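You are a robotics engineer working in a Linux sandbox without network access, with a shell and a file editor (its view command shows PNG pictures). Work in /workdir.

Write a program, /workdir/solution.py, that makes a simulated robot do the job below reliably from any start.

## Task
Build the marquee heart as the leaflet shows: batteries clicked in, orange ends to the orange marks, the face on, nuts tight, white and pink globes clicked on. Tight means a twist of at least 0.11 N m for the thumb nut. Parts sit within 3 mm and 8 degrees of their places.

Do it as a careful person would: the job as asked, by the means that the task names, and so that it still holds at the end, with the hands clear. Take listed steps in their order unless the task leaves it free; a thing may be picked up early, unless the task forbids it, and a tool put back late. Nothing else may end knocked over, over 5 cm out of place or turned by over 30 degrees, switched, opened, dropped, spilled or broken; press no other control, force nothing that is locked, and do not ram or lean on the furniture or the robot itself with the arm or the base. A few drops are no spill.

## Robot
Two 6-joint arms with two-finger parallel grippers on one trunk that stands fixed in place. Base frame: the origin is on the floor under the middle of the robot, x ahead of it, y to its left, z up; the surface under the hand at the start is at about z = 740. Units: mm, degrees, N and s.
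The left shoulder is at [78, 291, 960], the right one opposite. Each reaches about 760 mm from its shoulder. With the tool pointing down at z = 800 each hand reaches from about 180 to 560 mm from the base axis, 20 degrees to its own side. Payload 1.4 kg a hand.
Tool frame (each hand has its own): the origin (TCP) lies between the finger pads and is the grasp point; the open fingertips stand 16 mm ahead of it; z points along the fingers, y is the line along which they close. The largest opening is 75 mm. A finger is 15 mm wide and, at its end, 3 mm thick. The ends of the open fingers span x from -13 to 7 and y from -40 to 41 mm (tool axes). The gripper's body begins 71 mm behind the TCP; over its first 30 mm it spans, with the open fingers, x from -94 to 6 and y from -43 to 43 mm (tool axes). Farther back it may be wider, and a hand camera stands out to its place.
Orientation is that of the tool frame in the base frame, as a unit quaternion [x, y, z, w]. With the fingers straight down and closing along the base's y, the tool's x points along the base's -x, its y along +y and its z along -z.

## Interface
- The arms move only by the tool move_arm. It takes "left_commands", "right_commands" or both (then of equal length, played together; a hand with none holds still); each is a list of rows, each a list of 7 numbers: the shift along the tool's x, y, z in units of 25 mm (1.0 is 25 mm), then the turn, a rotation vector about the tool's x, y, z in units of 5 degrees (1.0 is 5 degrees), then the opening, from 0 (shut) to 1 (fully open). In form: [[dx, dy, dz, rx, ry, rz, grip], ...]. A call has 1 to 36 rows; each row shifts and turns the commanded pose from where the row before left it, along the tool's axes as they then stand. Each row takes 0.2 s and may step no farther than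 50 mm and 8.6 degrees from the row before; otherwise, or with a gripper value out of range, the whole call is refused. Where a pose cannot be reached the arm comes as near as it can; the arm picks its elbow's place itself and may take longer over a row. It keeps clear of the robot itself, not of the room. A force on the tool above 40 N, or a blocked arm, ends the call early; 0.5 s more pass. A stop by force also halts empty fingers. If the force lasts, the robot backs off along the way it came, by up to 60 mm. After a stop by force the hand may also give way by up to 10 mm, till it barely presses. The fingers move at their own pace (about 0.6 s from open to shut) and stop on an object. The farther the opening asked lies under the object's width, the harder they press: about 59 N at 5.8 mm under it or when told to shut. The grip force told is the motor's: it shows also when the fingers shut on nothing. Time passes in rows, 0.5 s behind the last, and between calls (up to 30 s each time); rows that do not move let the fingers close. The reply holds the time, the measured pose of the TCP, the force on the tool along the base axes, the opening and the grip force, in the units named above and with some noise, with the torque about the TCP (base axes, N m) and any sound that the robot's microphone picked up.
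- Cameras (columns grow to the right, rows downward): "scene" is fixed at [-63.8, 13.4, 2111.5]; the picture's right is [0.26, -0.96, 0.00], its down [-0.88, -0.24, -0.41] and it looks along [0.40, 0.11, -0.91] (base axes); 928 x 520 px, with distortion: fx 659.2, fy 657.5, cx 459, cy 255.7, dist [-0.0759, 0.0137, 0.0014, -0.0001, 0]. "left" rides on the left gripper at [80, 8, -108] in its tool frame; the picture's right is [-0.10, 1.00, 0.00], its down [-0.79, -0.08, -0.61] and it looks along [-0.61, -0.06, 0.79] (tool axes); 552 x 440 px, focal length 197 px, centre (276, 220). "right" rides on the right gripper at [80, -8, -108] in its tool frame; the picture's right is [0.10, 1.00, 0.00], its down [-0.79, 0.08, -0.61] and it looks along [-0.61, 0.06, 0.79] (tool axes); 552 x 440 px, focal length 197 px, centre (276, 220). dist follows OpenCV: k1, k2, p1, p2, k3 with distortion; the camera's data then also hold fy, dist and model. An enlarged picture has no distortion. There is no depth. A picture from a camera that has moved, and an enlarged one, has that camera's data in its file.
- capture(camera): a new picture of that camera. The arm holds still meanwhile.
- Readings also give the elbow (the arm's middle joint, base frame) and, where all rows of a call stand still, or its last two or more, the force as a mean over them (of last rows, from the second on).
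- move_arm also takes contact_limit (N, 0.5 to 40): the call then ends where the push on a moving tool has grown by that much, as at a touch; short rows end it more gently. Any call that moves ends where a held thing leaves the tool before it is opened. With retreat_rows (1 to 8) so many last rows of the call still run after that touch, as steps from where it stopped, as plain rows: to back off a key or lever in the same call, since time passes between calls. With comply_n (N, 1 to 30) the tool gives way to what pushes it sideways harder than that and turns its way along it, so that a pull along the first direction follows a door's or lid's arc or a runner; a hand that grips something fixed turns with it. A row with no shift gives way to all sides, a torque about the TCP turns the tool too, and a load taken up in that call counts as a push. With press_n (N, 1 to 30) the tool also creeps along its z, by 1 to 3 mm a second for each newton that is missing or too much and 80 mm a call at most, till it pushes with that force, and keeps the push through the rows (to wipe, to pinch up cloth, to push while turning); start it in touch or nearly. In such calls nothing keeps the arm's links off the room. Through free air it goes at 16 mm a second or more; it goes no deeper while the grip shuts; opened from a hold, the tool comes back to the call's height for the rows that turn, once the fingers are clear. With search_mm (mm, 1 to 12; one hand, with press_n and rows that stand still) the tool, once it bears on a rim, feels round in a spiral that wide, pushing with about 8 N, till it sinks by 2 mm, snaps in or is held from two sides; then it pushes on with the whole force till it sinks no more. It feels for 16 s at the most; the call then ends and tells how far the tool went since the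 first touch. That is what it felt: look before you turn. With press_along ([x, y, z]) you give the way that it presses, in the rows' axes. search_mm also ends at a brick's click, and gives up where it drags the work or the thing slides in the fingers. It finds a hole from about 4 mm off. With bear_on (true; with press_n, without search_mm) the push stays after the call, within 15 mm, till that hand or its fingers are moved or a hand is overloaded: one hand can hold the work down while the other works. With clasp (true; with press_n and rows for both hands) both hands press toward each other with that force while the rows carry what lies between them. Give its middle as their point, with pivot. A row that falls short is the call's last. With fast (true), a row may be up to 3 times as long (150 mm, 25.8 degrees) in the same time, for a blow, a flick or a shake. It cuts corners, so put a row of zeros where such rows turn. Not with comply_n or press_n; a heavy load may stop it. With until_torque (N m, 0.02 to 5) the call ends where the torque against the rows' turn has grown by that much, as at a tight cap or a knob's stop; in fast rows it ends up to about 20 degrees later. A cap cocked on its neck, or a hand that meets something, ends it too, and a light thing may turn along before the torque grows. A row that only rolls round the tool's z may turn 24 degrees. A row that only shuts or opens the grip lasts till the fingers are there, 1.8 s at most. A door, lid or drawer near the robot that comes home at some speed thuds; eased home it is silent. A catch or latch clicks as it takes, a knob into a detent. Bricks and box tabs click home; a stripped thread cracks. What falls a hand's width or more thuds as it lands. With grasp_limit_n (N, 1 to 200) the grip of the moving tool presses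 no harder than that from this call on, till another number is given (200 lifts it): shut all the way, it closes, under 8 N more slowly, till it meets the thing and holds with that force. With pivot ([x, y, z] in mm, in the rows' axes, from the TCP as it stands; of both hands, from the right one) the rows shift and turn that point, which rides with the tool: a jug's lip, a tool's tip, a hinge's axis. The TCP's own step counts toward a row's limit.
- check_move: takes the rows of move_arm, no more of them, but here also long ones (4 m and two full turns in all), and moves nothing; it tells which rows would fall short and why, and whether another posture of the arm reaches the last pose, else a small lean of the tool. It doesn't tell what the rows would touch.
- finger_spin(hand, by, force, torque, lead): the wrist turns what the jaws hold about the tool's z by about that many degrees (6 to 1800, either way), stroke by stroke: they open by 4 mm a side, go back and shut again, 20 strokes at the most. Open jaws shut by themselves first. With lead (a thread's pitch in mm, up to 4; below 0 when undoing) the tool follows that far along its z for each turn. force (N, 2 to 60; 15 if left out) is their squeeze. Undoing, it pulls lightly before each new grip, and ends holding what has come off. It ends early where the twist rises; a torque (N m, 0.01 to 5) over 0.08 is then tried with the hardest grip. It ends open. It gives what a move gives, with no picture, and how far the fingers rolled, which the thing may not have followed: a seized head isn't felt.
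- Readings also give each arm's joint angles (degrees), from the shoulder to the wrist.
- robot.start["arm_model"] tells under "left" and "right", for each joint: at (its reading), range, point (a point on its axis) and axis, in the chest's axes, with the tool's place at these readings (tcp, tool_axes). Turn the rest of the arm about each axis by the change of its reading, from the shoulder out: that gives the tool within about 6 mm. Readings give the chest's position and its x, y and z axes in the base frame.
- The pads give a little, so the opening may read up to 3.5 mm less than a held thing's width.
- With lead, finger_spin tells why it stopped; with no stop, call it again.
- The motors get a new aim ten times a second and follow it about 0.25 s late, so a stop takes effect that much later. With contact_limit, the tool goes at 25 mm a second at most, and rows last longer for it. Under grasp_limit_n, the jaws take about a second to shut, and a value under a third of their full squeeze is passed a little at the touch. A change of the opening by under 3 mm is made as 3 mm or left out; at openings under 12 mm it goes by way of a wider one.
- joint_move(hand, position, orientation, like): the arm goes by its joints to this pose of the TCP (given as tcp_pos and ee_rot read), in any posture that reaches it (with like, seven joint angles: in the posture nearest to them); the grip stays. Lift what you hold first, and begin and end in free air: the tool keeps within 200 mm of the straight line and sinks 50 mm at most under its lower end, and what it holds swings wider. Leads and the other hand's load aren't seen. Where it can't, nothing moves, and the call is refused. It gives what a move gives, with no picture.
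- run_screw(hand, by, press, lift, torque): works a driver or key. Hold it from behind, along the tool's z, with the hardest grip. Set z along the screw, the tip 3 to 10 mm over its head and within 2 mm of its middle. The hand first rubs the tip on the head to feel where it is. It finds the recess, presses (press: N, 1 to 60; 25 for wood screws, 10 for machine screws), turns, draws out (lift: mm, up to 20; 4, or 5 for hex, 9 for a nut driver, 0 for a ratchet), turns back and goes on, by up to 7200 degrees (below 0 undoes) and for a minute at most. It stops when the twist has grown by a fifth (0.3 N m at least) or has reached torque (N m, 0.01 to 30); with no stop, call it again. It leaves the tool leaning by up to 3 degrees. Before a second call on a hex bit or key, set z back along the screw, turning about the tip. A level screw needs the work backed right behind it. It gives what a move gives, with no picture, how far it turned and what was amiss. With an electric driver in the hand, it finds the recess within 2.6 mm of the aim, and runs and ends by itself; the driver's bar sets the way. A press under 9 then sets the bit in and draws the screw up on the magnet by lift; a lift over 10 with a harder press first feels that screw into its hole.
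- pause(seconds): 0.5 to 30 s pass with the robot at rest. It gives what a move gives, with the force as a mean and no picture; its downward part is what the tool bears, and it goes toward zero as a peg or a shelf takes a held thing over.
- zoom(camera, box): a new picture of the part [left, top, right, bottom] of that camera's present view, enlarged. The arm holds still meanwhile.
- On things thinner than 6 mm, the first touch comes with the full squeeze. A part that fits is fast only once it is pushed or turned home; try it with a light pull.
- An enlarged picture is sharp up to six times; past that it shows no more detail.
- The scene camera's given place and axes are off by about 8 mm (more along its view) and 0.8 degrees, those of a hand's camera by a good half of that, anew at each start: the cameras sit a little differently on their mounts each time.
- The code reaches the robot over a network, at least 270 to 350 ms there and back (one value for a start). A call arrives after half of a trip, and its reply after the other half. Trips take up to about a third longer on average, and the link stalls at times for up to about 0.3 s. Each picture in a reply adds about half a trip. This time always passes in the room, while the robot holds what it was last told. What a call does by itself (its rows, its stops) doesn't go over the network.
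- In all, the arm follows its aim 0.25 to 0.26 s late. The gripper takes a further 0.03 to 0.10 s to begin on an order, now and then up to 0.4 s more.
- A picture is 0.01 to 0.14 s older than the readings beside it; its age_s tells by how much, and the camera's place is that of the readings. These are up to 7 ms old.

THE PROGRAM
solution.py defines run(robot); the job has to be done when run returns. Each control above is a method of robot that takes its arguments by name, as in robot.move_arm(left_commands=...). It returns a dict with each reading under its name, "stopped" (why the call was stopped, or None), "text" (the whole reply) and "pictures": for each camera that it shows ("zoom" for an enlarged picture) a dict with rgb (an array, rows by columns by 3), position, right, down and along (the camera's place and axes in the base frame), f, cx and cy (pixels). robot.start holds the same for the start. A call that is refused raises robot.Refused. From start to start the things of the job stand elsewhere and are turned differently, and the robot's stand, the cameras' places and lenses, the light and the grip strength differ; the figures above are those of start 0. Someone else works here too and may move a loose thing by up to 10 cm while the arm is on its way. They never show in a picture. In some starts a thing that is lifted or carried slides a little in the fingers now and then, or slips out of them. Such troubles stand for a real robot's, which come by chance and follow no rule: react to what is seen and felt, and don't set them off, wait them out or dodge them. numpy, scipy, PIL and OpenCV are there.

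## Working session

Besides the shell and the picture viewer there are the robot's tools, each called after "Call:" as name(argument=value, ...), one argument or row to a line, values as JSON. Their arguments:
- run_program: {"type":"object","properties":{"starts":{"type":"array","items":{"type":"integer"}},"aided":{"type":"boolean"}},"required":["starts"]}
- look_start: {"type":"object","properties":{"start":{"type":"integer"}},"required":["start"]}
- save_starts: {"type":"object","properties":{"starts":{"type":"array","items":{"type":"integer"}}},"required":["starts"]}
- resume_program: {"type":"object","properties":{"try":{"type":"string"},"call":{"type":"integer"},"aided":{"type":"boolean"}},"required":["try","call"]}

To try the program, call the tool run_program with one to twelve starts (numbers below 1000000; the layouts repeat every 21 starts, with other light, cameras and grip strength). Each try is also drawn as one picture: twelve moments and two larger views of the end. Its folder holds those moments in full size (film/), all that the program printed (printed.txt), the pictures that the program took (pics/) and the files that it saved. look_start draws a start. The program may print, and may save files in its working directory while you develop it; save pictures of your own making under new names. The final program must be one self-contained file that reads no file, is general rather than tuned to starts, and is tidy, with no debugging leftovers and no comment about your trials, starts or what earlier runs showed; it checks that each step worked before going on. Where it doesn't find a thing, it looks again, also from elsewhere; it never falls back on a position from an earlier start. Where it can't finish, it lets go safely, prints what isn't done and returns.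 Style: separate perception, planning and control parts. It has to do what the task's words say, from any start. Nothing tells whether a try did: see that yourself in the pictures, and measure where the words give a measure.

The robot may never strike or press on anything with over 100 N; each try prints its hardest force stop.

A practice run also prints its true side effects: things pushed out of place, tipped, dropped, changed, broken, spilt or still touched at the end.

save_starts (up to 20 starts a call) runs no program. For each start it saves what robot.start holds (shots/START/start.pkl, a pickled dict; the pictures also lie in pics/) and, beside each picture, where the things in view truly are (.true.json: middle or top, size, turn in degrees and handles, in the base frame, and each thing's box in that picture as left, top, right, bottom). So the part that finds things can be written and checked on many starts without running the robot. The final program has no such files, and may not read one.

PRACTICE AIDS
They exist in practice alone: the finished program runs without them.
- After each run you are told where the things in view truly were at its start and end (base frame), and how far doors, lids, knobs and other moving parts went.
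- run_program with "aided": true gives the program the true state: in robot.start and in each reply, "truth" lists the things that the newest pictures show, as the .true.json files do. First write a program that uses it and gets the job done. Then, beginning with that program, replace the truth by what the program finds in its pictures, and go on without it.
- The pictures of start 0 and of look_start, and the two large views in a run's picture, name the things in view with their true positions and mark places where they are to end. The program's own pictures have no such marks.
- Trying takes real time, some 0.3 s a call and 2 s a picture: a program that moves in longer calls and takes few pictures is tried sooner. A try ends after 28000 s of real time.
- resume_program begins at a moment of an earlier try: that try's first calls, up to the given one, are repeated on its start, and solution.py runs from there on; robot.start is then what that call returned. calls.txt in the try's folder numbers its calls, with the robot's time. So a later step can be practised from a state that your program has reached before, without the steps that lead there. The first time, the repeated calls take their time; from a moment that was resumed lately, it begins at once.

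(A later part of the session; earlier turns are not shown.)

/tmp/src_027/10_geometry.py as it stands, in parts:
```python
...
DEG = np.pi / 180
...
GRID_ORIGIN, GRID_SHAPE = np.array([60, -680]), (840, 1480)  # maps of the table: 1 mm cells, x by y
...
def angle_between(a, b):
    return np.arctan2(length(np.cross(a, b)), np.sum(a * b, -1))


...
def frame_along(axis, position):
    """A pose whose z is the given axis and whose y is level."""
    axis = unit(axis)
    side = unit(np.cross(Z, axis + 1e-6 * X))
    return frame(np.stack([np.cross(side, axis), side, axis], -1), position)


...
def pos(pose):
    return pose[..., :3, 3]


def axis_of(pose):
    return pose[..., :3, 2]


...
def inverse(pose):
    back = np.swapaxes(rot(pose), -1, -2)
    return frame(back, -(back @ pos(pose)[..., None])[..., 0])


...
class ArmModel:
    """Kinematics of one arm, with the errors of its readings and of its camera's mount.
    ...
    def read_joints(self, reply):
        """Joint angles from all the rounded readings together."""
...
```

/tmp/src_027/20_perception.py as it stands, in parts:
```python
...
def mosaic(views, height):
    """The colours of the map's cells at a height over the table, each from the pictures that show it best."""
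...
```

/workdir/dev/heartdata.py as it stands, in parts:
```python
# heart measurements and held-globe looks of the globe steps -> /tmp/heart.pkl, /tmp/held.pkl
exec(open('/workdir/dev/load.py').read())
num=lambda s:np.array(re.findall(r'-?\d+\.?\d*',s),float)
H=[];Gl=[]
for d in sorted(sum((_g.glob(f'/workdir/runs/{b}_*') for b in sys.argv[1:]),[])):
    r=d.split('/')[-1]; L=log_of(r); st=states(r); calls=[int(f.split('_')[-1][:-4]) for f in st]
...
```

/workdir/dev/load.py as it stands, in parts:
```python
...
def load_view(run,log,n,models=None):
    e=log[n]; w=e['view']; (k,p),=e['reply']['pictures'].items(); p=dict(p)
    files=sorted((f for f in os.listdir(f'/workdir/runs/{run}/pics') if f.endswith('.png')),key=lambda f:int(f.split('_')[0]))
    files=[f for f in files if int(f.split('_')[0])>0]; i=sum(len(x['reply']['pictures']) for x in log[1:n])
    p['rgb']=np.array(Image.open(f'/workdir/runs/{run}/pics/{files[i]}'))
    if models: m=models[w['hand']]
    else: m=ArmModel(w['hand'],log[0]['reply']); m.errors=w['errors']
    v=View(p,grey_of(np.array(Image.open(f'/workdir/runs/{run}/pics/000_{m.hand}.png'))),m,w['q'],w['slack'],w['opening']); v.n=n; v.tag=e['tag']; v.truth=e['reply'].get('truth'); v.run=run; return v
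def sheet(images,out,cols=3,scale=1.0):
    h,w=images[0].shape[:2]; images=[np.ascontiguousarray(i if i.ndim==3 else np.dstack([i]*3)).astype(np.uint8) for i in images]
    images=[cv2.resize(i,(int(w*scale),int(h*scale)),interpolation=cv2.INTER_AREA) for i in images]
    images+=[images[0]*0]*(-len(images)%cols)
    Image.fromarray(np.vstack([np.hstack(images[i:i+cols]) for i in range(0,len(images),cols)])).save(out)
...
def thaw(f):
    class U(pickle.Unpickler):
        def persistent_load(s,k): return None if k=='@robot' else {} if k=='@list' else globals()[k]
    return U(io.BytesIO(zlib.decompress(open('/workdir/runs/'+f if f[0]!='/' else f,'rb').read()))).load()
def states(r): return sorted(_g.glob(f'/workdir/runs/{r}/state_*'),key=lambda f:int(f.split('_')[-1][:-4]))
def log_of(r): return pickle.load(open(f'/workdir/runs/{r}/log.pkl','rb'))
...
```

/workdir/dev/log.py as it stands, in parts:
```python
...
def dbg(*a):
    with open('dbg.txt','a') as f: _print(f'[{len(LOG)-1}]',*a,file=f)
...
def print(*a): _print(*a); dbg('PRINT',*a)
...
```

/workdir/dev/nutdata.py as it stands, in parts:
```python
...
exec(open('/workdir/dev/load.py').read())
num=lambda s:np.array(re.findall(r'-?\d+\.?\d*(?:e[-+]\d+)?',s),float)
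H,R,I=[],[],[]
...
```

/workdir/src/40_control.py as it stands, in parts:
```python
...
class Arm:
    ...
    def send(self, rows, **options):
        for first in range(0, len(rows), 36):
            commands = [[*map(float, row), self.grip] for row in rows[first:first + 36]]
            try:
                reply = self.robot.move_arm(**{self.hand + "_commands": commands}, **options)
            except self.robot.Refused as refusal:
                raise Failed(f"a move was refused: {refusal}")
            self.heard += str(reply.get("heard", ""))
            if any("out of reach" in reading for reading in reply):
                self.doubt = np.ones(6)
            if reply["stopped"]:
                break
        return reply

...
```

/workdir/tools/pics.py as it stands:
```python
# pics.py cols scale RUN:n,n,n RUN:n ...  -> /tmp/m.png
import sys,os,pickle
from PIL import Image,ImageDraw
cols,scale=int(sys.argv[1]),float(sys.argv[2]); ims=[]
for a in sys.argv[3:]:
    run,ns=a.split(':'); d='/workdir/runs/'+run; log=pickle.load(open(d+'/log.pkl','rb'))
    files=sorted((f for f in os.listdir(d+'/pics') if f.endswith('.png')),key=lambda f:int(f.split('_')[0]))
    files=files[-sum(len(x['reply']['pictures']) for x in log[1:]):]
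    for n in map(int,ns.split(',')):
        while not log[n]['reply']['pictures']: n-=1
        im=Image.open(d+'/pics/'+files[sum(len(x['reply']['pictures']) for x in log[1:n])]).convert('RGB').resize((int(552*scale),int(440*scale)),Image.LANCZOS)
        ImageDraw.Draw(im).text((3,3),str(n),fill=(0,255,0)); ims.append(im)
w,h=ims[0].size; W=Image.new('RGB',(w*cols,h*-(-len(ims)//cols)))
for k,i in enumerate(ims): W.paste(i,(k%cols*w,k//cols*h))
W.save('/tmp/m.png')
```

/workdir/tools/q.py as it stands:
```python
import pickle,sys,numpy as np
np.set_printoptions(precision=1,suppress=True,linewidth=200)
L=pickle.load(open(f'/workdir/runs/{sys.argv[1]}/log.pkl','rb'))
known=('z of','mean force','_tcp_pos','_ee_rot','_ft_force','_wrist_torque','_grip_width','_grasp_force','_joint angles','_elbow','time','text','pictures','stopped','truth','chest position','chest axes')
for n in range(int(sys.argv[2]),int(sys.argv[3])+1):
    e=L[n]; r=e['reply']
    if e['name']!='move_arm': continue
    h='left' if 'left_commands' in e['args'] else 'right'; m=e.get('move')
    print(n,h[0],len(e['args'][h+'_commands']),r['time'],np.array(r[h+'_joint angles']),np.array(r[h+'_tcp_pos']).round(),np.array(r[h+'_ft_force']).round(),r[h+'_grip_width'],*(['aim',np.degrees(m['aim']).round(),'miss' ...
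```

```bash
cd /workdir && n=$(grep -n "===== battery 1" runs/027_start633/dbg.txt | cut -d: -f1); head -$n runs/027_start633/dbg.txt | cut -c1-220; echo; n=$(grep -n "===== battery 1" runs/027_start630/dbg.txt | cut -d: -f1); head -$n runs/027_start630/dbg.txt | cut -c1-220
```

```text
[80] stock [array([1., 0., 0.]), array([1., 0., 0.])] [('b', 380, -22, 753, 0.0, 0.97), ('b', 380, 21, 757, -0.0, 0.83), ('n', 657, -79, 750, 1.0, 0.95), ('n', 323, -176, 752, 1.0, 0.94), ('n', 326, -85, 750, -0.0, 0.83)
[80] plan pink globe L pick [692.3  45.3 761.6] ax [ 0.6  -0.54 -0.59] place [415.5 320.6 761.1] ax [ 0.43  0.69 -0.59] rest az 0
[82] refresh pink globe True [698.2  40.4 751.7] ax [-0.91 -0.3   0.28] q1.00 1 true [706.0, 39.0, 752.0] tilt 75 yaw 19.0
[82] plan pink globe L pick [691.7  46.2 759.3] ax [ 0.6  -0.54 -0.59] place [415.4 320.6 760.7] ax [ 0.43  0.69 -0.59] rest az 0
[84] refresh pink globe True [698.3  40.  751.5] ax [-0.91 -0.31  0.26] q0.98 2 true [706.0, 39.0, 752.0] tilt 75 yaw 19.0
[88] settle [-0.1   0.33 -0.48] [-0.19  0.04 -0.13]
[89] fingers 0 -> 0.0 31.6
[89] FAILED it isn't in the fingers < take lay_out persist prepare build run run <module> _run_code _run_module_as_main
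[89] PRINT laying the parts out: it isn't in the fingers
[90] fingers 0 -> 0.0 31.3
[91] fingers 35 -> 34.9 0.1
[94] SEARCH pink globe (array([697.05,  40.22, 754.  ]), 1) [[717.0, 12.0, 752.0], [528.0, -175.0, 761.0], [627.0, -228.0, 754.0], [616.0, 191.0, 753.0], [475.0, -63.0, 759.0], [330.0, 38.0, 751.0]]
[96] refresh pink globe True [716.5  12.5 751.6] ax [-0.95 -0.14  0.28] q1.00 1 true [724.0, 10.0, 751.0] tilt 76 yaw -85.0
[96] FAILED no hand can get at it < hover lay_out persist prepare build run run <module> _run_code _run_module_as_main
[96] PRINT laying the parts out: no hand can get at it
[96] ===== battery 1 call 96 t 223.4

[80] stock [array([1., 0., 0.]), array([1., 0., 0.])] [('b', 395, 18, 756, 0.0, 0.71), ('b', 397, -26, 756, -0.0, 0.69), ('n', 593, -295, 751, 1.0, 0.96), ('n', 696, -59, 750, 1.0, 0.91), ('n', 336, 21, 750, 1.0, 0.9), (
[80] plan white globe R pick [ 747.9 -128.2  761.9] ax [ 0.7   0.41 -0.59] place [ 496.4 -280.2  760.1] ax [ 0.7   0.41 -0.59] rest az 0
[83] refresh white globe True [ 756.  -123.8  753.2] ax [ 0.75 -0.66 -0.02] q0.98 1 true [742.0, -119.0, 752.0] tilt 91 yaw -42.0
[83] plan white globe R pick [ 748.4 -128.   760.7] ax [ 0.7   0.41 -0.59] place [ 496.4 -280.2  760.1] ax [ 0.7   0.41 -0.59] rest az -0
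[85] refresh white globe True [ 756.5 -123.1  753.3] ax [ 0.74 -0.67 -0.01] q0.95 2 true [742.0, -119.0, 752.0] tilt 91 yaw -42.0
[88] settle [ 0.62  0.69 -0.09] [-0.   -0.04  0.12]
[89] fingers 0 -> 0.0 29.7
[89] FAILED it isn't in the fingers < take lay_out persist prepare build run run <module> _run_code _run_module_as_main
[89] PRINT laying the parts out: it isn't in the fingers
[90] fingers 0 -> 0.0 29.9
[91] fingers 35 -> 35.0 0.0
[136] SEARCH white globe (array([ 754.69, -123.23,  754.  ]), 1) [[411.0, 124.0, 752.0], [730.0, -152.0, 754.0], [390.0, 255.0, 751.0], [348.0, 187.0, 752.0], [338.0, -110.0, 752.0], [480.0, 28.0, 753.0]]
[136] ===== battery 1 call 136 t 276.6
```

```bash
cd /workdir && python tools/q.py 027_start641 936 943 | cut -c1-330; python tools/q.py 027_start641 344 347 | cut -c1-330;  grep -n -B3 "FAILED the fingers" runs/027_start643/dbg.txt | cut -c1-200; python - <<'EOF'
import pickle
L=pickle.load(open('/workdir/runs/027_start641/log.pkl','rb')); print(L[941]['reply']['text'][:1500])
EOF
python tools/pics.py 2 1 027_start633:82,84 027_start630:83,85
```

```text
936 r 9 1880.7 [-33.5   2.1   0.  140.8  27.1  73.6 -19. ] [ 266. -397.  823.] [0. 1. 0.] 75.1 aim [-33.   3. 141.  27.  17. -19.] miss [-4. -1. -2.] 
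938 r 8 1885.1 [-16.3  -4.    0.  153.3  10.5 100.9  22.8] [ 270. -377.  804.] [ 2. -2.  0.] 35.1 aim [-16.  -4. 153.  10. -11.  23.] miss [-2.  1. -2.] 
940 r 3 1887.3 [-16.6  -1.    0.  154.6   5.9 100.4  22.9] [ 271. -377.  791.] [-0.  0.  2.] 35.1 aim [-17.  -0. 155.   6. -10.  23.] miss [-1.  2.  5.] {'right hand out of reach, approached as far as the arm can': "row 2 (row 2: the arm would meet the robot's body; short by 6.0 mm and 0.0 degre"}
941 r 6 1888.3 [-16.6  -1.    0.  154.6   5.9 100.4  22.9] [ 271. -377.  791.] [0. 1. 2.] 35.1 aim [-17.  -0. 155.   6. -11.  23.] miss [-1.  2. 30.] {'right hand out of reach, approached as far as the arm can': "row 1 (row 1: the arm would meet the robot's body; short by 7.0 mm and 1.0 degre"}
942 r 2 1889.3 [-16.6  -1.    0.  154.6   5.9 100.4  22.9] [ 271. -377.  791.] [-0.  0.  2.] 35.1 aim [-17.  -0. 155.   6. -11.  23.] miss [-1.  2. 30.] {'right hand out of reach, approached as far as the arm can': "row 1 (row 1: the arm would meet the robot's body; short by 30.0 mm and 1.0 degr"}
943 r 2 1890.3 [-16.6  -1.    0.  154.6   5.9 100.4  22.9] [ 271. -377.  791.] [1. 2. 2.] 35.1 aim [-17.  -0. 155.   6. -11.  23.] miss [-1.  2. 30.] {'right hand out of reach, approached as far as the arm can': "row 1 (row 1: the arm would meet the robot's body; short by 30.0 mm and 1.0 degr"}
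345 r 3 697.9 [ -6.8   0.7   0.  152.5   7.7  89.2  -8.1] [ 283. -330.  791.] [0. 1. 2.] 30.8 aim [ -7.   1. 153.   7.   0.  -8.] miss [-2. -1.  3.] {'right hand out of reach, approached as far as the arm can': "row 2 (row 2: the arm would meet the robot's body; short by 4.0 mm and 0.0 degre"}
346 r 5 698.9 [ -6.8   0.7   0.  152.5   7.7  89.2  -8. ] [ 283. -331.  791.] [-0.  1.  2.] 30.8 aim [ -7.   1. 153.   7.   1.  -8.] miss [-2. -1. 28.] {'right hand out of reach, approached as far as the arm can': "row 1 (row 1: the arm would meet the robot's body; short by 8.0 mm and 1.0 degre"}
347 r 2 699.9 [ -6.8   0.7   0.  152.5   7.7  89.2  -8.1] [ 282. -331.  791.] [1. 2. 2.] 30.8 aim [ -7.   1. 153.   8.   1.  -8.] miss [-2. -1. 28.] {'right hand out of reach, approached as far as the arm can': "row 1 (row 1: the arm would meet the robot's body; short by 26.0 mm and 1.0 degr"}
737-[1063] plan pink globe R pick [ 296.  -219.4  758.8] ax [ 0.67  0.15 -0.73] place [432.4  -5.5 774.8] ax [ 0.5  -0.35 -0.79] rest az 1
738-[1065] refresh pink globe True [ 302.  -219.6  755.4] ax [-0.98 -0.21  0.03] q1.00 2 true [312.0, -220.0, 752.0] tilt 91 yaw -169.0
739-[1077] settle [-1.03 -1.77 84.9 ] [-0.05  0.48 -0.31]
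740:[1078] FAILED the fingers don't get round it < take fetch click_in persist do _do2 build run run <module>
--
774-[1120] plan pink globe R pick [ 295.9 -219.4  758.7] ax [ 0.67  0.15 -0.72] place [432.4  -5.5 774.8] ax [ 0.5  -0.35 -0.79] rest az 1
775-[1122] refresh pink globe True [ 302.2 -219.   754.9] ax [-0.98 -0.21  0.02] q1.00 2 true [312.0, -220.0, 752.0] tilt 91 yaw -169.0
776-[1134] settle [ 1.84  2.16 87.11] [-0.16 -0.08 -0.26]
777:[1135] FAILED the fingers don't get round it < take fetch click_in persist do _do2 build run run <module>
time: 1888.3
left_tcp_pos: [241.6, 387.5, 1020.8]
left_ee_rot: [-0.214, 0.972, 0.029, 0.098]
left_ft_force: [0.8, 1.1, 0.7]
left_wrist_torque: [0.03, 0.02, 0.05]
left_grip_width: 32.6
left_grasp_force: 0.1
left_joint angles: [-25.0, -15.6, 0.0, 107.7, 76.2, 90.9, -0.3]
left_elbow: [14.1, 278.1, 1214.1]
right_tcp_pos: [271.2, -376.6, 791.4]
right_ee_rot: [0.347, 0.917, -0.079, 0.181]
right_ft_force: [0.4, 1.0, 1.5]
right_wrist_torque: [0.02, 0.02, 0.01]
right_grip_width: 35.1
right_grasp_force: 0.1
right_joint angles: [-16.6, -1.0, 0.0, 154.6, 5.9, 100.4, 22.9]
right_elbow: [75.2, -303.9, 1224.0]
right hand out of reach, approached as far as the arm can: row 1 (row 1: the arm would meet the robot's body; short by 7.0 mm and 1.0 degrees)
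right joints allow a turn about the tool's z of: [80.0, 0.0]
chest position: [0.1, 0.1, 960.0]
chest axes: [[1.0, 0.0, 0.0], [0.0, 1.0, 0.0], [0.0, 0.0, 1.0]]
```

View /tmp/m.png

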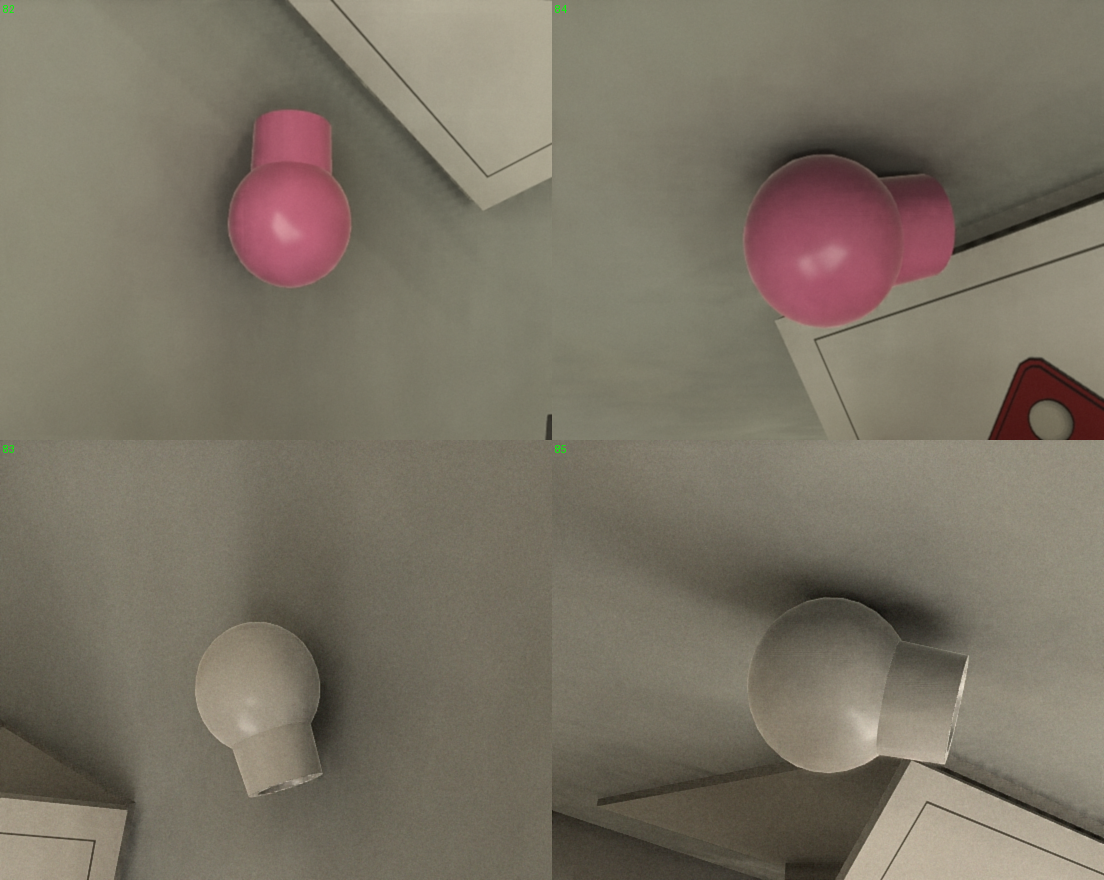

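```bash
cd /workdir
cat > dev/pickdata.py <<'EOF'
# geometry of every globe pick -> /tmp/picks.pkl ; all "robot's body" refusals -> /tmp/body.pkl
exec(open('/workdir/dev/load.py').read())
num=lambda s:np.array(re.findall(r'-?\d+\.?\d*(?:e[-+]\d+)?',s),float)
P=[];B=[];OK=[]
for d in sorted(sum((_g.glob(f'/workdir/runs/{b}_*') for b in sys.argv[1:]),[])):
    r=d.split('/')[-1]; L=log_of(r); last=None; lines=[l for l in open(d+'/dbg.txt') if l.startswith('[')]
    M={h:ArmModel(h,L[0]['reply']) for h in('left','right')}
    for n,e in enumerate(L):
        if e['name']!='move_arm': continue
        h='left' if 'left_commands' in e['args'] else 'right'
        why=[v for k,v in e['reply'].items() if 'out of reach' in k]
        if why or e['reply'][h+'_tcp_pos'][0]<400:
            q=M[h].read_joints(e['reply']); rec=dict(r=r,n=n,h=h,q=q,base=M[h].nominal_base,why=why,open=e['reply'][h+'_grip_width'],aim=e.get('move',{}).get('aim'))
            (B if why else OK).append(rec)
    for i,l in enumerate(lines):
        n=int(l[1:l.index(']')])
        if '] refresh' in l: last=(lambda v:frame_along(v[3:6],v[:3]))(num(l.split('True')[1])) if 'globe True' in l else None
        if 'fingers 0 ->' in l and 'move' in L[n-1] and last is not None and 'settle' in lines[i-1]:
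            tool=L[n-1]['move']['pose']; hold=inverse(tool)@last; ok='] hold' in lines[i+1]
            P.append(dict(r=r,n=n,hold=hold,tool=tool,ok=ok,w=num(l.split('->')[1])[0],after=num(lines[i+1].split('hold')[1]) if ok else None,pose=last)); last=None
pickle.dump(P,open('/tmp/picks.pkl','wb')); pickle.dump((B,OK),open('/tmp/body.pkl','wb')); print(len(P),len(B),len(OK))
EOF
OMP_NUM_THREADS=1 python dev/pickdata.py 020 021 023 024 025 027 && cat > /tmp/t28.py <<'EOF'
exec(open('/workdir/dev/load.py').read())
P=pickle.load(open('/tmp/picks.pkl','rb'))
sk=np.array([abs(p['hold'][1,2]) for p in P]); ok=np.array([p['ok'] for p in P])
for lo,hi in((0,.2),(.2,.35),(.35,.6),(.6,.9),(.9,1.01)): k=(sk>=lo)&(sk<hi); print(lo,hi,k.sum(),(~ok[k]).sum())
for p in sorted(P,key=lambda p:abs(p['hold'][1,2])):
    if abs(p['hold'][1,2])>.6 or not p['ok']:
        print(p['r'][-3:],p['n'],'OK ' if p['ok'] else 'BAD',pos(p['pose']).round()[:2],'hold',pos(p['hold']).round(1),axis_of(p['hold']),f"tilt {angle_between(axis_of(p['tool']),-Z)/DEG:.0f} cant {p['tool'][2,1]:.2f} w {p['w']}",p['after'][:6] if p['ok'] else '')
EOF
python /tmp/t28.py
```

```text
2231 149 25617
0 0.2 1956 1
0.2 0.35 135 0
0.35 0.6 44 0
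0.6 0.9 24 3
0.9 1.01 72 2
215 662 BAD [552. -13.] hold [-0.3 -0.5  9.6] [ 0.65 -0.01 -0.76] tilt 28 cant -0.02 w 30.4 
544 1295 OK  [685. 110.] hold [ 1.2 -0.1 11.9] [-0.69  0.61  0.38] tilt 50 cant -0.08 w 22.9 [ 1.    0.6  11.9  -0.75  0.52  0.41]
211 706 OK  [ 662. -148.] hold [-0.6  0.6 10.4] [ 0.56 -0.68 -0.48] tilt 40 cant 0.02 w 21.7 [-2.1  -0.6   9.2   0.54 -0.68 -0.5 ]
642 987 OK  [ 662. -150.] hold [ 0.2 -0.3 10.8] [ 0.29 -0.69 -0.66] tilt 44 cant 0.00 w 22.8 [-3.    0.1  11.7   0.3  -0.69 -0.65]
330 628 OK  [ 328. -222.] hold [-2.1  0.3  9.8] [-0.69  0.71 -0.1 ] tilt 16 cant 0.01 w 23.0 [-2.    0.3   6.7  -0.69  0.71 -0.08]
634 1189 OK  [ 328. -186.] hold [-0.  -0.1  8.8] [-0.68 -0.72  0.14] tilt 14 cant 0.01 w 22.8 [ 0.5   0.7   8.5  -0.84 -0.47  0.26]
319 869 OK  [ 329. -186.] hold [-0.6  0.3  8.2] [-0.6  -0.72  0.34] tilt 29 cant -0.01 w 23.2 [ 0.   -0.1   8.   -0.59 -0.72  0.35]
633 89 BAD [698.  40.] hold [ 0.4 -0.2 11.5] [ 0.09 -0.84 -0.53] tilt 54 cant -0.03 w 0.0 
318 88 BAD [699.  40.] hold [-3.5  0.4 10.8] [ 0.1  -0.85 -0.52] tilt 53 cant -0.03 w 0.0 
227 1257 OK  [ 612. -147.] hold [-0.5  4.7  8.3] [ 0.32  0.85 -0.42] tilt 23 cant 0.04 w 31.9 [-0.4   5.   10.8   0.34  0.87 -0.35]
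423 87 BAD [698.  39.] hold [ 1.  -0.7 12.5] [ 0.1  -0.85 -0.52] tilt 54 cant -0.03 w 0.0 
423 100 OK  [710.  27.] hold [ 0.5 -0.7 13.7] [-0.52 -0.85 -0.04] tilt 54 cant 0.17 w 32.0 [-3.4  -4.4  16.9  -0.48 -0.88 -0.03]
540 729 OK  [ 328. -223.] hold [-0.4  3.1  8.1] [-0.41  0.85  0.33] tilt 24 cant 0.05 w 31.7 [ 0.    4.6   8.3  -0.4   0.86  0.33]
334 1068 OK  [284. -88.] hold [-0.8 -4.3  8.6] [ 0.48 -0.86 -0.17] tilt 8 cant -0.04 w 31.9 [-2.4  -4.    7.9   0.49 -0.86 -0.14]
644 990 OK  [ 285. -166.] hold [-0.8 -3.1  9.2] [-0.51 -0.86  0.02] tilt 1 cant 0.02 w 31.8 [-0.6  -3.3  11.9  -0.52 -0.85  0.02]
334 959 OK  [634. 135.] hold [ 0.2  3.8 10.3] [ 0.43  0.86 -0.26] tilt 33 cant -0.00 w 31.9 [-3.9   4.1   8.7   0.41  0.89 -0.23]
434 1618 OK  [ 284. -165.] hold [-1.6  4.4  8.7] [0.5  0.86 0.05] tilt 3 cant 0.05 w 31.9 [-0.9   4.8   6.6   0.5   0.86  0.07]
635 688 OK  [ 371. -166.] hold [-1.3  4.9  8.8] [ 0.46  0.87 -0.2 ] tilt 31 cant -0.02 w 32.0 [-3.    4.1  11.2   0.44  0.88 -0.19]
433 1092 OK  [376. -70.] hold [-1.  -4.3  8.8] [-0.39 -0.87 -0.32] tilt 41 cant 0.04 w 32.0 [-1.4  -4.    9.1  -0.4  -0.85 -0.33]
112 808 OK  [641.  72.] hold [-1.4  4.5  7. ] [-0.4   0.87 -0.3 ] tilt 37 cant -0.03 w 32.0 [-0.5   4.1   7.8  -0.38  0.85 -0.36]
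544 1059 OK  [286. -88.] hold [-0.1 -4.   8.8] [ 0.48 -0.87 -0.13] tilt 9 cant -0.04 w 32.0 [-0.2  -4.9   9.9   0.48 -0.87 -0.1 ]
642 1237 OK  [ 643. -169.] hold [-1.4  3.9  9. ] [-0.49  0.87 -0.01] tilt 37 cant -0.01 w 32.0 [-0.8   5.2   9.7  -0.44  0.9   0.01]
224 938 OK  [ 285. -166.] hold [-1.2 -3.6  9.5] [-0.49 -0.87 -0.01] tilt 4 cant 0.01 w 31.8 [-1.   -3.1   6.6  -0.53 -0.85 -0.01]
425 906 OK  [ 372. -166.] hold [-1.7  3.4  8.6] [ 0.48  0.88 -0.01] tilt 23 cant 0.02 w 32.0 [-2.2   3.8   8.5   0.47  0.88 -0.02]
215 718 OK  [ 371. -166.] hold [-0.7  4.7  9.4] [ 0.47  0.88 -0.07] tilt 25 cant 0.02 w 31.9 [-0.1   3.8   9.3   0.49  0.87 -0.08]
429 1201 OK  [406. -17.] hold [-0.2 -4.8  8.6] [-0.3  -0.92  0.27] tilt 32 cant -0.01 w 32.1 [ 1.3  -3.6   9.9  -0.23 -0.93  0.3 ]
421 1209 OK  [ 644. -264.] hold [-2.3 -4.6  9.5] [ 0.34 -0.93 -0.13] tilt 29 cant 0.05 w 31.8 [-5.3  -3.5   8.9   0.38 -0.92 -0.11]
532 764 OK  [ 388. -164.] hold [-0.5  4.4  8.3] [ 0.27  0.96 -0.08] tilt 21 cant 0.00 w 31.9 [-0.3   4.3   9.    0.24  0.97 -0.1 ]
326 948 OK  [ 654. -239.] hold [-1.  -3.8  9.5] [ 0.24 -0.96 -0.14] tilt 35 cant 0.01 w 31.9 [-4.6  -4.4   9.6   0.22 -0.97 -0.12]
425 1154 OK  [266. -64.] hold [-0.8  4.1  7.3] [-0.28  0.96  0.04] tilt 10 cant -0.01 w 32.0 [-2.2   4.1   8.2  -0.3   0.95  0.06]
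117 1364 OK  [ 661. -152.] hold [ 2.6 -4.2  9.9] [-0.27 -0.96 -0.02] tilt 40 cant -0.02 w 31.9 [ 0.9  -5.6  12.   -0.27 -0.96 -0.  ]
332 994 OK  [ 609. -148.] hold [-1.   3.9  9.3] [-0.2   0.96 -0.19] tilt 24 cant 0.01 w 31.8 [-3.1   3.7  11.2  -0.21  0.96 -0.2 ]
219 1015 OK  [ 279. -129.] hold [-0.9 -4.1  8.3] [-0.27 -0.96 -0.03] tilt 5 cant 0.04 w 32.0 [-1.5  -3.9   9.8  -0.27 -0.96 -0.05]
315 90 OK  [ 758. -123.] hold [ 1.7  0.3 12.1] [-0.01 -0.96  0.27] tilt 54 cant -0.14 w 32.0 [ 0.2  -3.4   9.6  -0.16 -0.92  0.36]
117 1136 OK  [666. -88.] hold [-1.2 -3.4  8.8] [-0.26 -0.96 -0.06] tilt 43 cant -0.03 w 32.1 [-1.3  -5.2  10.2  -0.26 -0.96 -0.07]
544 991 BAD [634. 135.] hold [ 1.3 -0.8 11.7] [ 0.26  0.96 -0.08] tilt 34 cant 0.04 w 0.0 
322 958 OK  [636. -90.] hold [ 0.3 -4.4  9.1] [-0.25 -0.96 -0.09] tilt 38 cant -0.01 w 31.8 [-0.1  -3.2   9.6  -0.27 -0.96 -0.13]
429 1319 OK  [ 624. -260.] hold [-1.3  5.2  8.3] [-0.25  0.96 -0.08] tilt 19 cant -0.01 w 31.8 [-7.1   3.9   8.1  -0.36  0.93  0.06]
542 957 OK  [ 609. -148.] hold [-2.3  4.2  7.9] [-0.21  0.96 -0.16] tilt 29 cant 0.01 w 31.9 [-4.5   4.2   9.6  -0.22  0.96 -0.18]
334 736 OK  [619. -28.] hold [0.6 4.1 9.4] [ 0.23  0.96 -0.13] tilt 35 cant 0.01 w 31.9 [-2.3   4.4  11.1   0.23  0.97 -0.12]
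219 1128 OK  [ 623. -258.] hold [-1.2  3.4 10.1] [-0.26  0.96 -0.06] tilt 13 cant -0.04 w 32.0 [-1.5   4.8   8.6  -0.25  0.97 -0.05]
526 720 OK  [ 268. -295.] hold [-1.8 -4.9  8.2] [ 0.26 -0.97  0.01] tilt 3 cant 0.02 w 32.0 [-2.4  -4.2   6.8   0.28 -0.96  0.03]
525 90 OK  [ 756. -123.] hold [ 1.8  0.4 11. ] [ 0.   -0.97  0.26] tilt 54 cant -0.14 w 31.9 [ 1.5  -3.5  10.1   0.02 -0.96  0.28]
215 1272 OK  [ 627. -267.] hold [-1.2 -4.9  8.6] [-0.24 -0.97 -0.11] tilt 22 cant 0.03 w 31.9 [-1.   -4.7   9.9  -0.25 -0.96 -0.15]
642 770 OK  [665. -88.] hold [-0.8 -5.1  7.8] [-0.24 -0.97 -0.09] tilt 42 cant -0.01 w 32.0 [-2.1  -3.6   9.9  -0.24 -0.97 -0.09]
112 867 OK  [653.   4.] hold [1.5 4.6 8. ] [ 0.19  0.97 -0.18] tilt 48 cant -0.01 w 31.8 [-1.6   4.2   7.7  -0.03  0.97 -0.22]
433 765 OK  [608.  60.] hold [-1.5 -4.8  8.9] [ 0.23 -0.97 -0.11] tilt 35 cant -0.00 w 32.0 [ 0.4  -3.4   8.2   0.22 -0.97 -0.08]
542 648 OK  [ 430. -143.] hold [-1.4  3.3  7.7] [-0.19  0.97 -0.18] tilt 46 cant 0.01 w 32.2 [-3.2   5.    9.4  -0.2   0.96 -0.18]
432 999 OK  [ 654. -152.] hold [-1.6 -3.5  9.3] [-0.22 -0.97 -0.13] tilt 39 cant -0.00 w 31.9 [-1.5  -4.5   9.1  -0.24 -0.96 -0.14]
420 88 OK  [ 757. -123.] hold [ 0.1 -0.7 11.9] [ 0.01 -0.97  0.25] tilt 54 cant -0.14 w 32.0 [ 0.7  -4.5  13.2   0.01 -0.96  0.29]
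113 965 OK  [610. -40.] hold [-2.   4.9  8.4] [-0.18  0.97  0.18] tilt 41 cant 0.00 w 32.2 [-3.6   4.6   9.5  -0.2   0.96  0.21]
432 696 OK  [665. -88.] hold [-1.7 -4.6  9. ] [-0.24 -0.97 -0.09] tilt 45 cant -0.02 w 32.0 [-1.7  -4.5   8.6  -0.25 -0.96 -0.09]
532 708 OK  [652.   4.] hold [-1.7  4.3  8.3] [ 0.18  0.97 -0.18] tilt 47 cant -0.01 w 31.9 [-2.2   4.4   9.4   0.15  0.98 -0.15]
630 89 BAD [ 756. -123.] hold [ 1.5 -0.2 10.8] [-0.   -0.97  0.25] tilt 54 cant -0.14 w 0.0 
215 1216 OK  [ 661. -192.] hold [-1.1 -4.2  8.6] [-0.2  -0.97 -0.15] tilt 31 cant 0.04 w 31.3 [-2.   -3.7   8.2  -0.17 -0.98 -0.14]
535 835 OK  [624.  -9.] hold [0.1 3.8 8.9] [ 0.17  0.97 -0.19] tilt 47 cant -0.01 w 32.0 [-1.2   5.1   9.7   0.14  0.97 -0.18]
115 985 OK  [627.  -9.] hold [-0.3  4.4  9.3] [ 0.18  0.97 -0.17] tilt 44 cant -0.02 w 32.0 [-2.    4.2  11.5   0.13  0.97 -0.18]
115 1213 OK  [ 708. -278.] hold [ 0.9 -2.1  7. ] [-0.23 -0.97 -0.08] tilt 52 cant -0.01 w 31.7 [-1.7  -4.6   7.5  -0.25 -0.96 -0.1 ]
432 1274 OK  [ 648. -298.] hold [-0.8 -4.   8.8] [ 0.23 -0.97 -0.09] tilt 28 cant 0.01 w 32.0 [-3.   -4.6  11.5   0.2  -0.98 -0.07]
332 652 OK  [ 428. -144.] hold [0.2 3.4 7.6] [-0.17  0.97 -0.17] tilt 25 cant 0.04 w 31.8 [-0.3   3.6   8.   -0.32  0.95  0.04]
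227 876 OK  [ 429. -143.] hold [-2.1  2.3  7.7] [-0.21  0.97 -0.11] tilt 47 cant 0.03 w 32.2 [-3.4   4.9   9.6  -0.19  0.98 -0.09]
425 1329 OK  [ 629. -268.] hold [-1.8 -5.2  8.9] [-0.22 -0.97 -0.09] tilt 18 cant 0.02 w 32.0 [-1.8  -4.7  10.8  -0.24 -0.97 -0.11]
635 1026 OK  [ 655. -192.] hold [-1.3 -3.6  7.4] [-0.21 -0.97 -0.1 ] tilt 28 cant 0.01 w 29.0 [-2.3  -3.4   6.8  -0.2  -0.98 -0.09]
635 1081 OK  [ 628. -267.] hold [-0.5 -2.8  8.5] [-0.22 -0.97 -0.09] tilt 23 cant 0.00 w 32.0 [-0.7  -4.3  11.6  -0.21 -0.97 -0.1 ]
428 1119 OK  [609. -39.] hold [-0.9  2.8  9. ] [-0.17  0.97  0.15] tilt 37 cant -0.00 w 32.0 [-3.1   3.5   9.4  -0.2   0.97  0.16]
422 1821 OK  [570. -22.] hold [-0.8 -4.2  9.4] [ 0.22 -0.97 -0.05] tilt 28 cant 0.01 w 32.0 [-1.5  -4.4   9.    0.18 -0.98 -0.06]
215 1053 OK  [266. -63.] hold [-0.9  2.4  8.1] [-0.23  0.97 -0.03] tilt 6 cant -0.01 w 32.0 [-1.    3.8   8.   -0.24  0.97 -0.03]
544 852 OK  [638. -98.] hold [-0.8  3.9  8.2] [-0.17  0.98  0.14] tilt 38 cant -0.02 w 32.1 [-1.7   3.5   9.   -0.18  0.97  0.16]
543 1150 OK  [ 626. -163.] hold [-1.4 -3.7  7.8] [-0.18 -0.98  0.11] tilt 31 cant 0.01 w 32.1 [-3.1  -4.8   8.   -0.19 -0.97  0.14]
630 981 OK  [ 732. -152.] hold [-0.7 -3.9  8.9] [-0.15 -0.98  0.15] tilt 51 cant 0.03 w 32.0 [-3.6  -5.1  11.9  -0.15 -0.98  0.15]
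333 1129 OK  [580. -96.] hold [-0.5  4.7  7.9] [-0.02  1.    0.07] tilt 28 cant -0.03 w 31.5 [-2.    4.1   8.7  -0.07  0.99  0.08]
535 1139 OK  [ 628. -171.] hold [0.4 4.4 8.6] [-0.02  1.    0.07] tilt 30 cant -0.01 w 31.2 [ 1.4   5.   10.8  -0.05  0.99  0.08]
117 1533 OK  [ 648. -299.] hold [ 1.4 -4.9  9.5] [-0.01 -1.    0.06] tilt 34 cant 0.04 w 31.5 [-2.6  -4.8  12.7  -0.06 -1.    0.06]
636 853 OK  [437. -92.] hold [-1.8  3.   7.4] [ 0.01  1.   -0.06] tilt 25 cant -0.04 w 31.5 [-4.4   3.1   9.8   0.04  1.   -0.05]
641 790 OK  [602.  87.] hold [-1.7  4.1 10. ] [-0.01  1.    0.05] tilt 29 cant 0.01 w 31.3 [-2.7   3.4  11.4  -0.02  1.    0.05]
213 805 OK  [ 690. -207.] hold [-0.5 -3.5  9.3] [-0.02 -1.    0.05] tilt 47 cant 0.00 w 31.4 [-1.9  -4.   12.   -0.03 -1.    0.06]
528 893 OK  [ 689. -206.] hold [-2.4 -4.5  8.4] [-0.03 -1.    0.03] tilt 41 cant 0.01 w 31.6 [-2.5  -3.4   8.4  -0.07 -1.    0.02]
438 1353 OK  [ 626. -164.] hold [-1.3 -3.7  9.1] [-0.01 -1.    0.04] tilt 39 cant 0.02 w 31.5 [-1.2  -3.4  10.4  -0.02 -1.    0.04]
223 710 OK  [608.  60.] hold [ 0.  -4.6  8.8] [-0.02 -1.    0.03] tilt 30 cant 0.03 w 31.4 [-2.3  -5.3  11.3   0.03 -1.    0.03]
639 981 OK  [ 279. -129.] hold [-0.5 -4.7  8.1] [ 0.03 -1.    0.02] tilt 3 cant -0.01 w 31.4 [-1.4  -4.    7.6   0.03 -1.    0.03]
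318 800 OK  [ 690. -207.] hold [-1. -4.  8.] [-0.01 -1.    0.03] tilt 45 cant -0.00 w 31.4 [-3.   -3.3  10.3  -0.03 -1.    0.05]
211 763 OK  [ 266. -293.] hold [-0.3 -4.1  9.6] [ 0.03 -1.    0.01] tilt 6 cant 0.03 w 31.5 [-0.2  -4.2  10.    0.   -1.    0.02]
544 781 OK  [618. -29.] hold [-0.9  4.3  7.5] [0.01 1.   0.02] tilt 37 cant -0.01 w 31.5 [-1.4   3.4   8.3  -0.01  1.    0.01]
321 874 OK  [436. -93.] hold [-1.8  2.4  7.7] [ 0.02  1.   -0.01] tilt 29 cant -0.02 w 31.5 [-4.7   3.8  10.5  -0.01  1.    0.01]
326 806 OK  [602.  86.] hold [-2.1  4.4  7.6] [-0.    1.    0.02] tilt 30 cant -0.03 w 31.7 [-3.5   4.2   8.5  -0.04  1.    0.02]
635 868 OK  [266. -64.] hold [-0.4  4.1  7.6] [ 0.    1.   -0.02] tilt 10 cant -0.00 w 31.5 [-1.5   2.6   7.2  -0.    1.   -0.01]
633 849 OK  [ 690. -206.] hold [-0.3 -4.3  9.1] [ 0.01 -1.    0.02] tilt 44 cant -0.01 w 31.5 [-4.4  -3.8  10.8   0.01 -1.    0.01]
643 749 OK  [609.  60.] hold [-1.9 -4.4  7.5] [-0.   -1.    0.02] tilt 32 cant -0.00 w 31.5 [-2.8  -4.1   8.4  -0.02 -1.    0.04]
644 680 OK  [631.  52.] hold [-1.5 -4.3  8.7] [-0.   -1.   -0.02] tilt 53 cant 0.01 w 31.8 [-2.1  -3.2  11.6  -0.04 -1.   -0.04]
650 1105 OK  [591. 216.] hold [-0.4  4.4  6.9] [ 0.02  1.   -0.01] tilt 21 cant -0.02 w 31.4 [-0.3   2.8  10.    0.01  1.   -0.  ]
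423 812 OK  [ 689. -207.] hold [-1.5 -3.7  8.7] [ 0.   -1.    0.02] tilt 41 cant 0.01 w 31.4 [-3.6  -3.2  10.1  -0.02 -1.    0.01]
227 1490 OK  [ 494. -332.] hold [-0.2  5.   9. ] [-0.01  1.    0.01] tilt 2 cant -0.02 w 31.4 [ 1.2   4.5  10.   -0.03  1.    0.04]
638 940 OK  [609. -40.] hold [-0.1  4.4  8.2] [0.   1.   0.01] tilt 34 cant 0.01 w 31.6 [-2.3   4.2   8.9   0.01  1.    0.02]
335 1076 OK  [592. 217.] hold [-0.   4.1  8. ] [ 0.    1.   -0.01] tilt 23 cant -0.03 w 31.6 [-1.9   4.    8.4  -0.01  1.    0.  ]
334 793 OK  [638. -98.] hold [0.7 4.2 8.1] [-0.    1.    0.01] tilt 40 cant -0.02 w 31.5 [-0.    3.9   9.   -0.03  1.    0.03]
527 1103 OK  [570. -22.] hold [ 0.2 -5.1  8. ] [ 0. -1. -0.] tilt 33 cant 0.03 w 31.5 [-1.6  -4.1   8.9  -0.03 -1.    0.01]
212 1041 OK  [570. -21.] hold [-0.  -4.1 10. ] [ 0. -1.  0.] tilt 33 cant 0.02 w 31.4 [-1.3  -3.2  10.9  -0.03 -1.    0.01]
```

```bash
cd /workdir; cat > /tmp/t29.py <<'EOF'
exec(open('/workdir/dev/load.py').read())
ims=[]
for r,c in(('027_start633',(698,40)),('027_start630',(756,-123))):
    L=log_of(r); j=thaw(states(r)[0]); S=j.scene; M={m.hand:m for m in j.models}
    V=[load_view(r,L,n,M) for n in range(1,45) if 'view' in L[n]]
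    im=np.uint8((mosaic(V,0)*150).clip(0,255))
    for h,col in((2,(0,255,0)),(40,(255,255,0)),(100,(255,0,0))):
        cv2.drawContours(im,cv2.findContours(np.uint8(S.ground>=h),cv2.RETR_LIST,cv2.CHAIN_APPROX_NONE)[0],-1,col,1)
    a,b=np.array(c)-GRID_ORIGIN
    ims.append(cv2.resize(im[a-120:a+140,b-190:b+190][::-1,::-1],None,fx=2,fy=2))
sheet(ims,'/tmp/m.png',2)
EOF
OMP_NUM_THREADS=1 python /tmp/t29.py; python - <<'EOF'
import json,glob
for s in (0,3):
    f=glob.glob(f'/workdir/shots/{s}/pics/*scene*.true.json')[0]; T=json.load(open(f)); T=T if isinstance(T,list) else T.get('things',T)
    print([ (t['name']) for t in T if 'globe' not in t['name']])
EOF
```

```text
['heart back box', 'red heart face', 'battery', 'battery']
['heart back box', 'red heart face', 'battery', 'battery']
```

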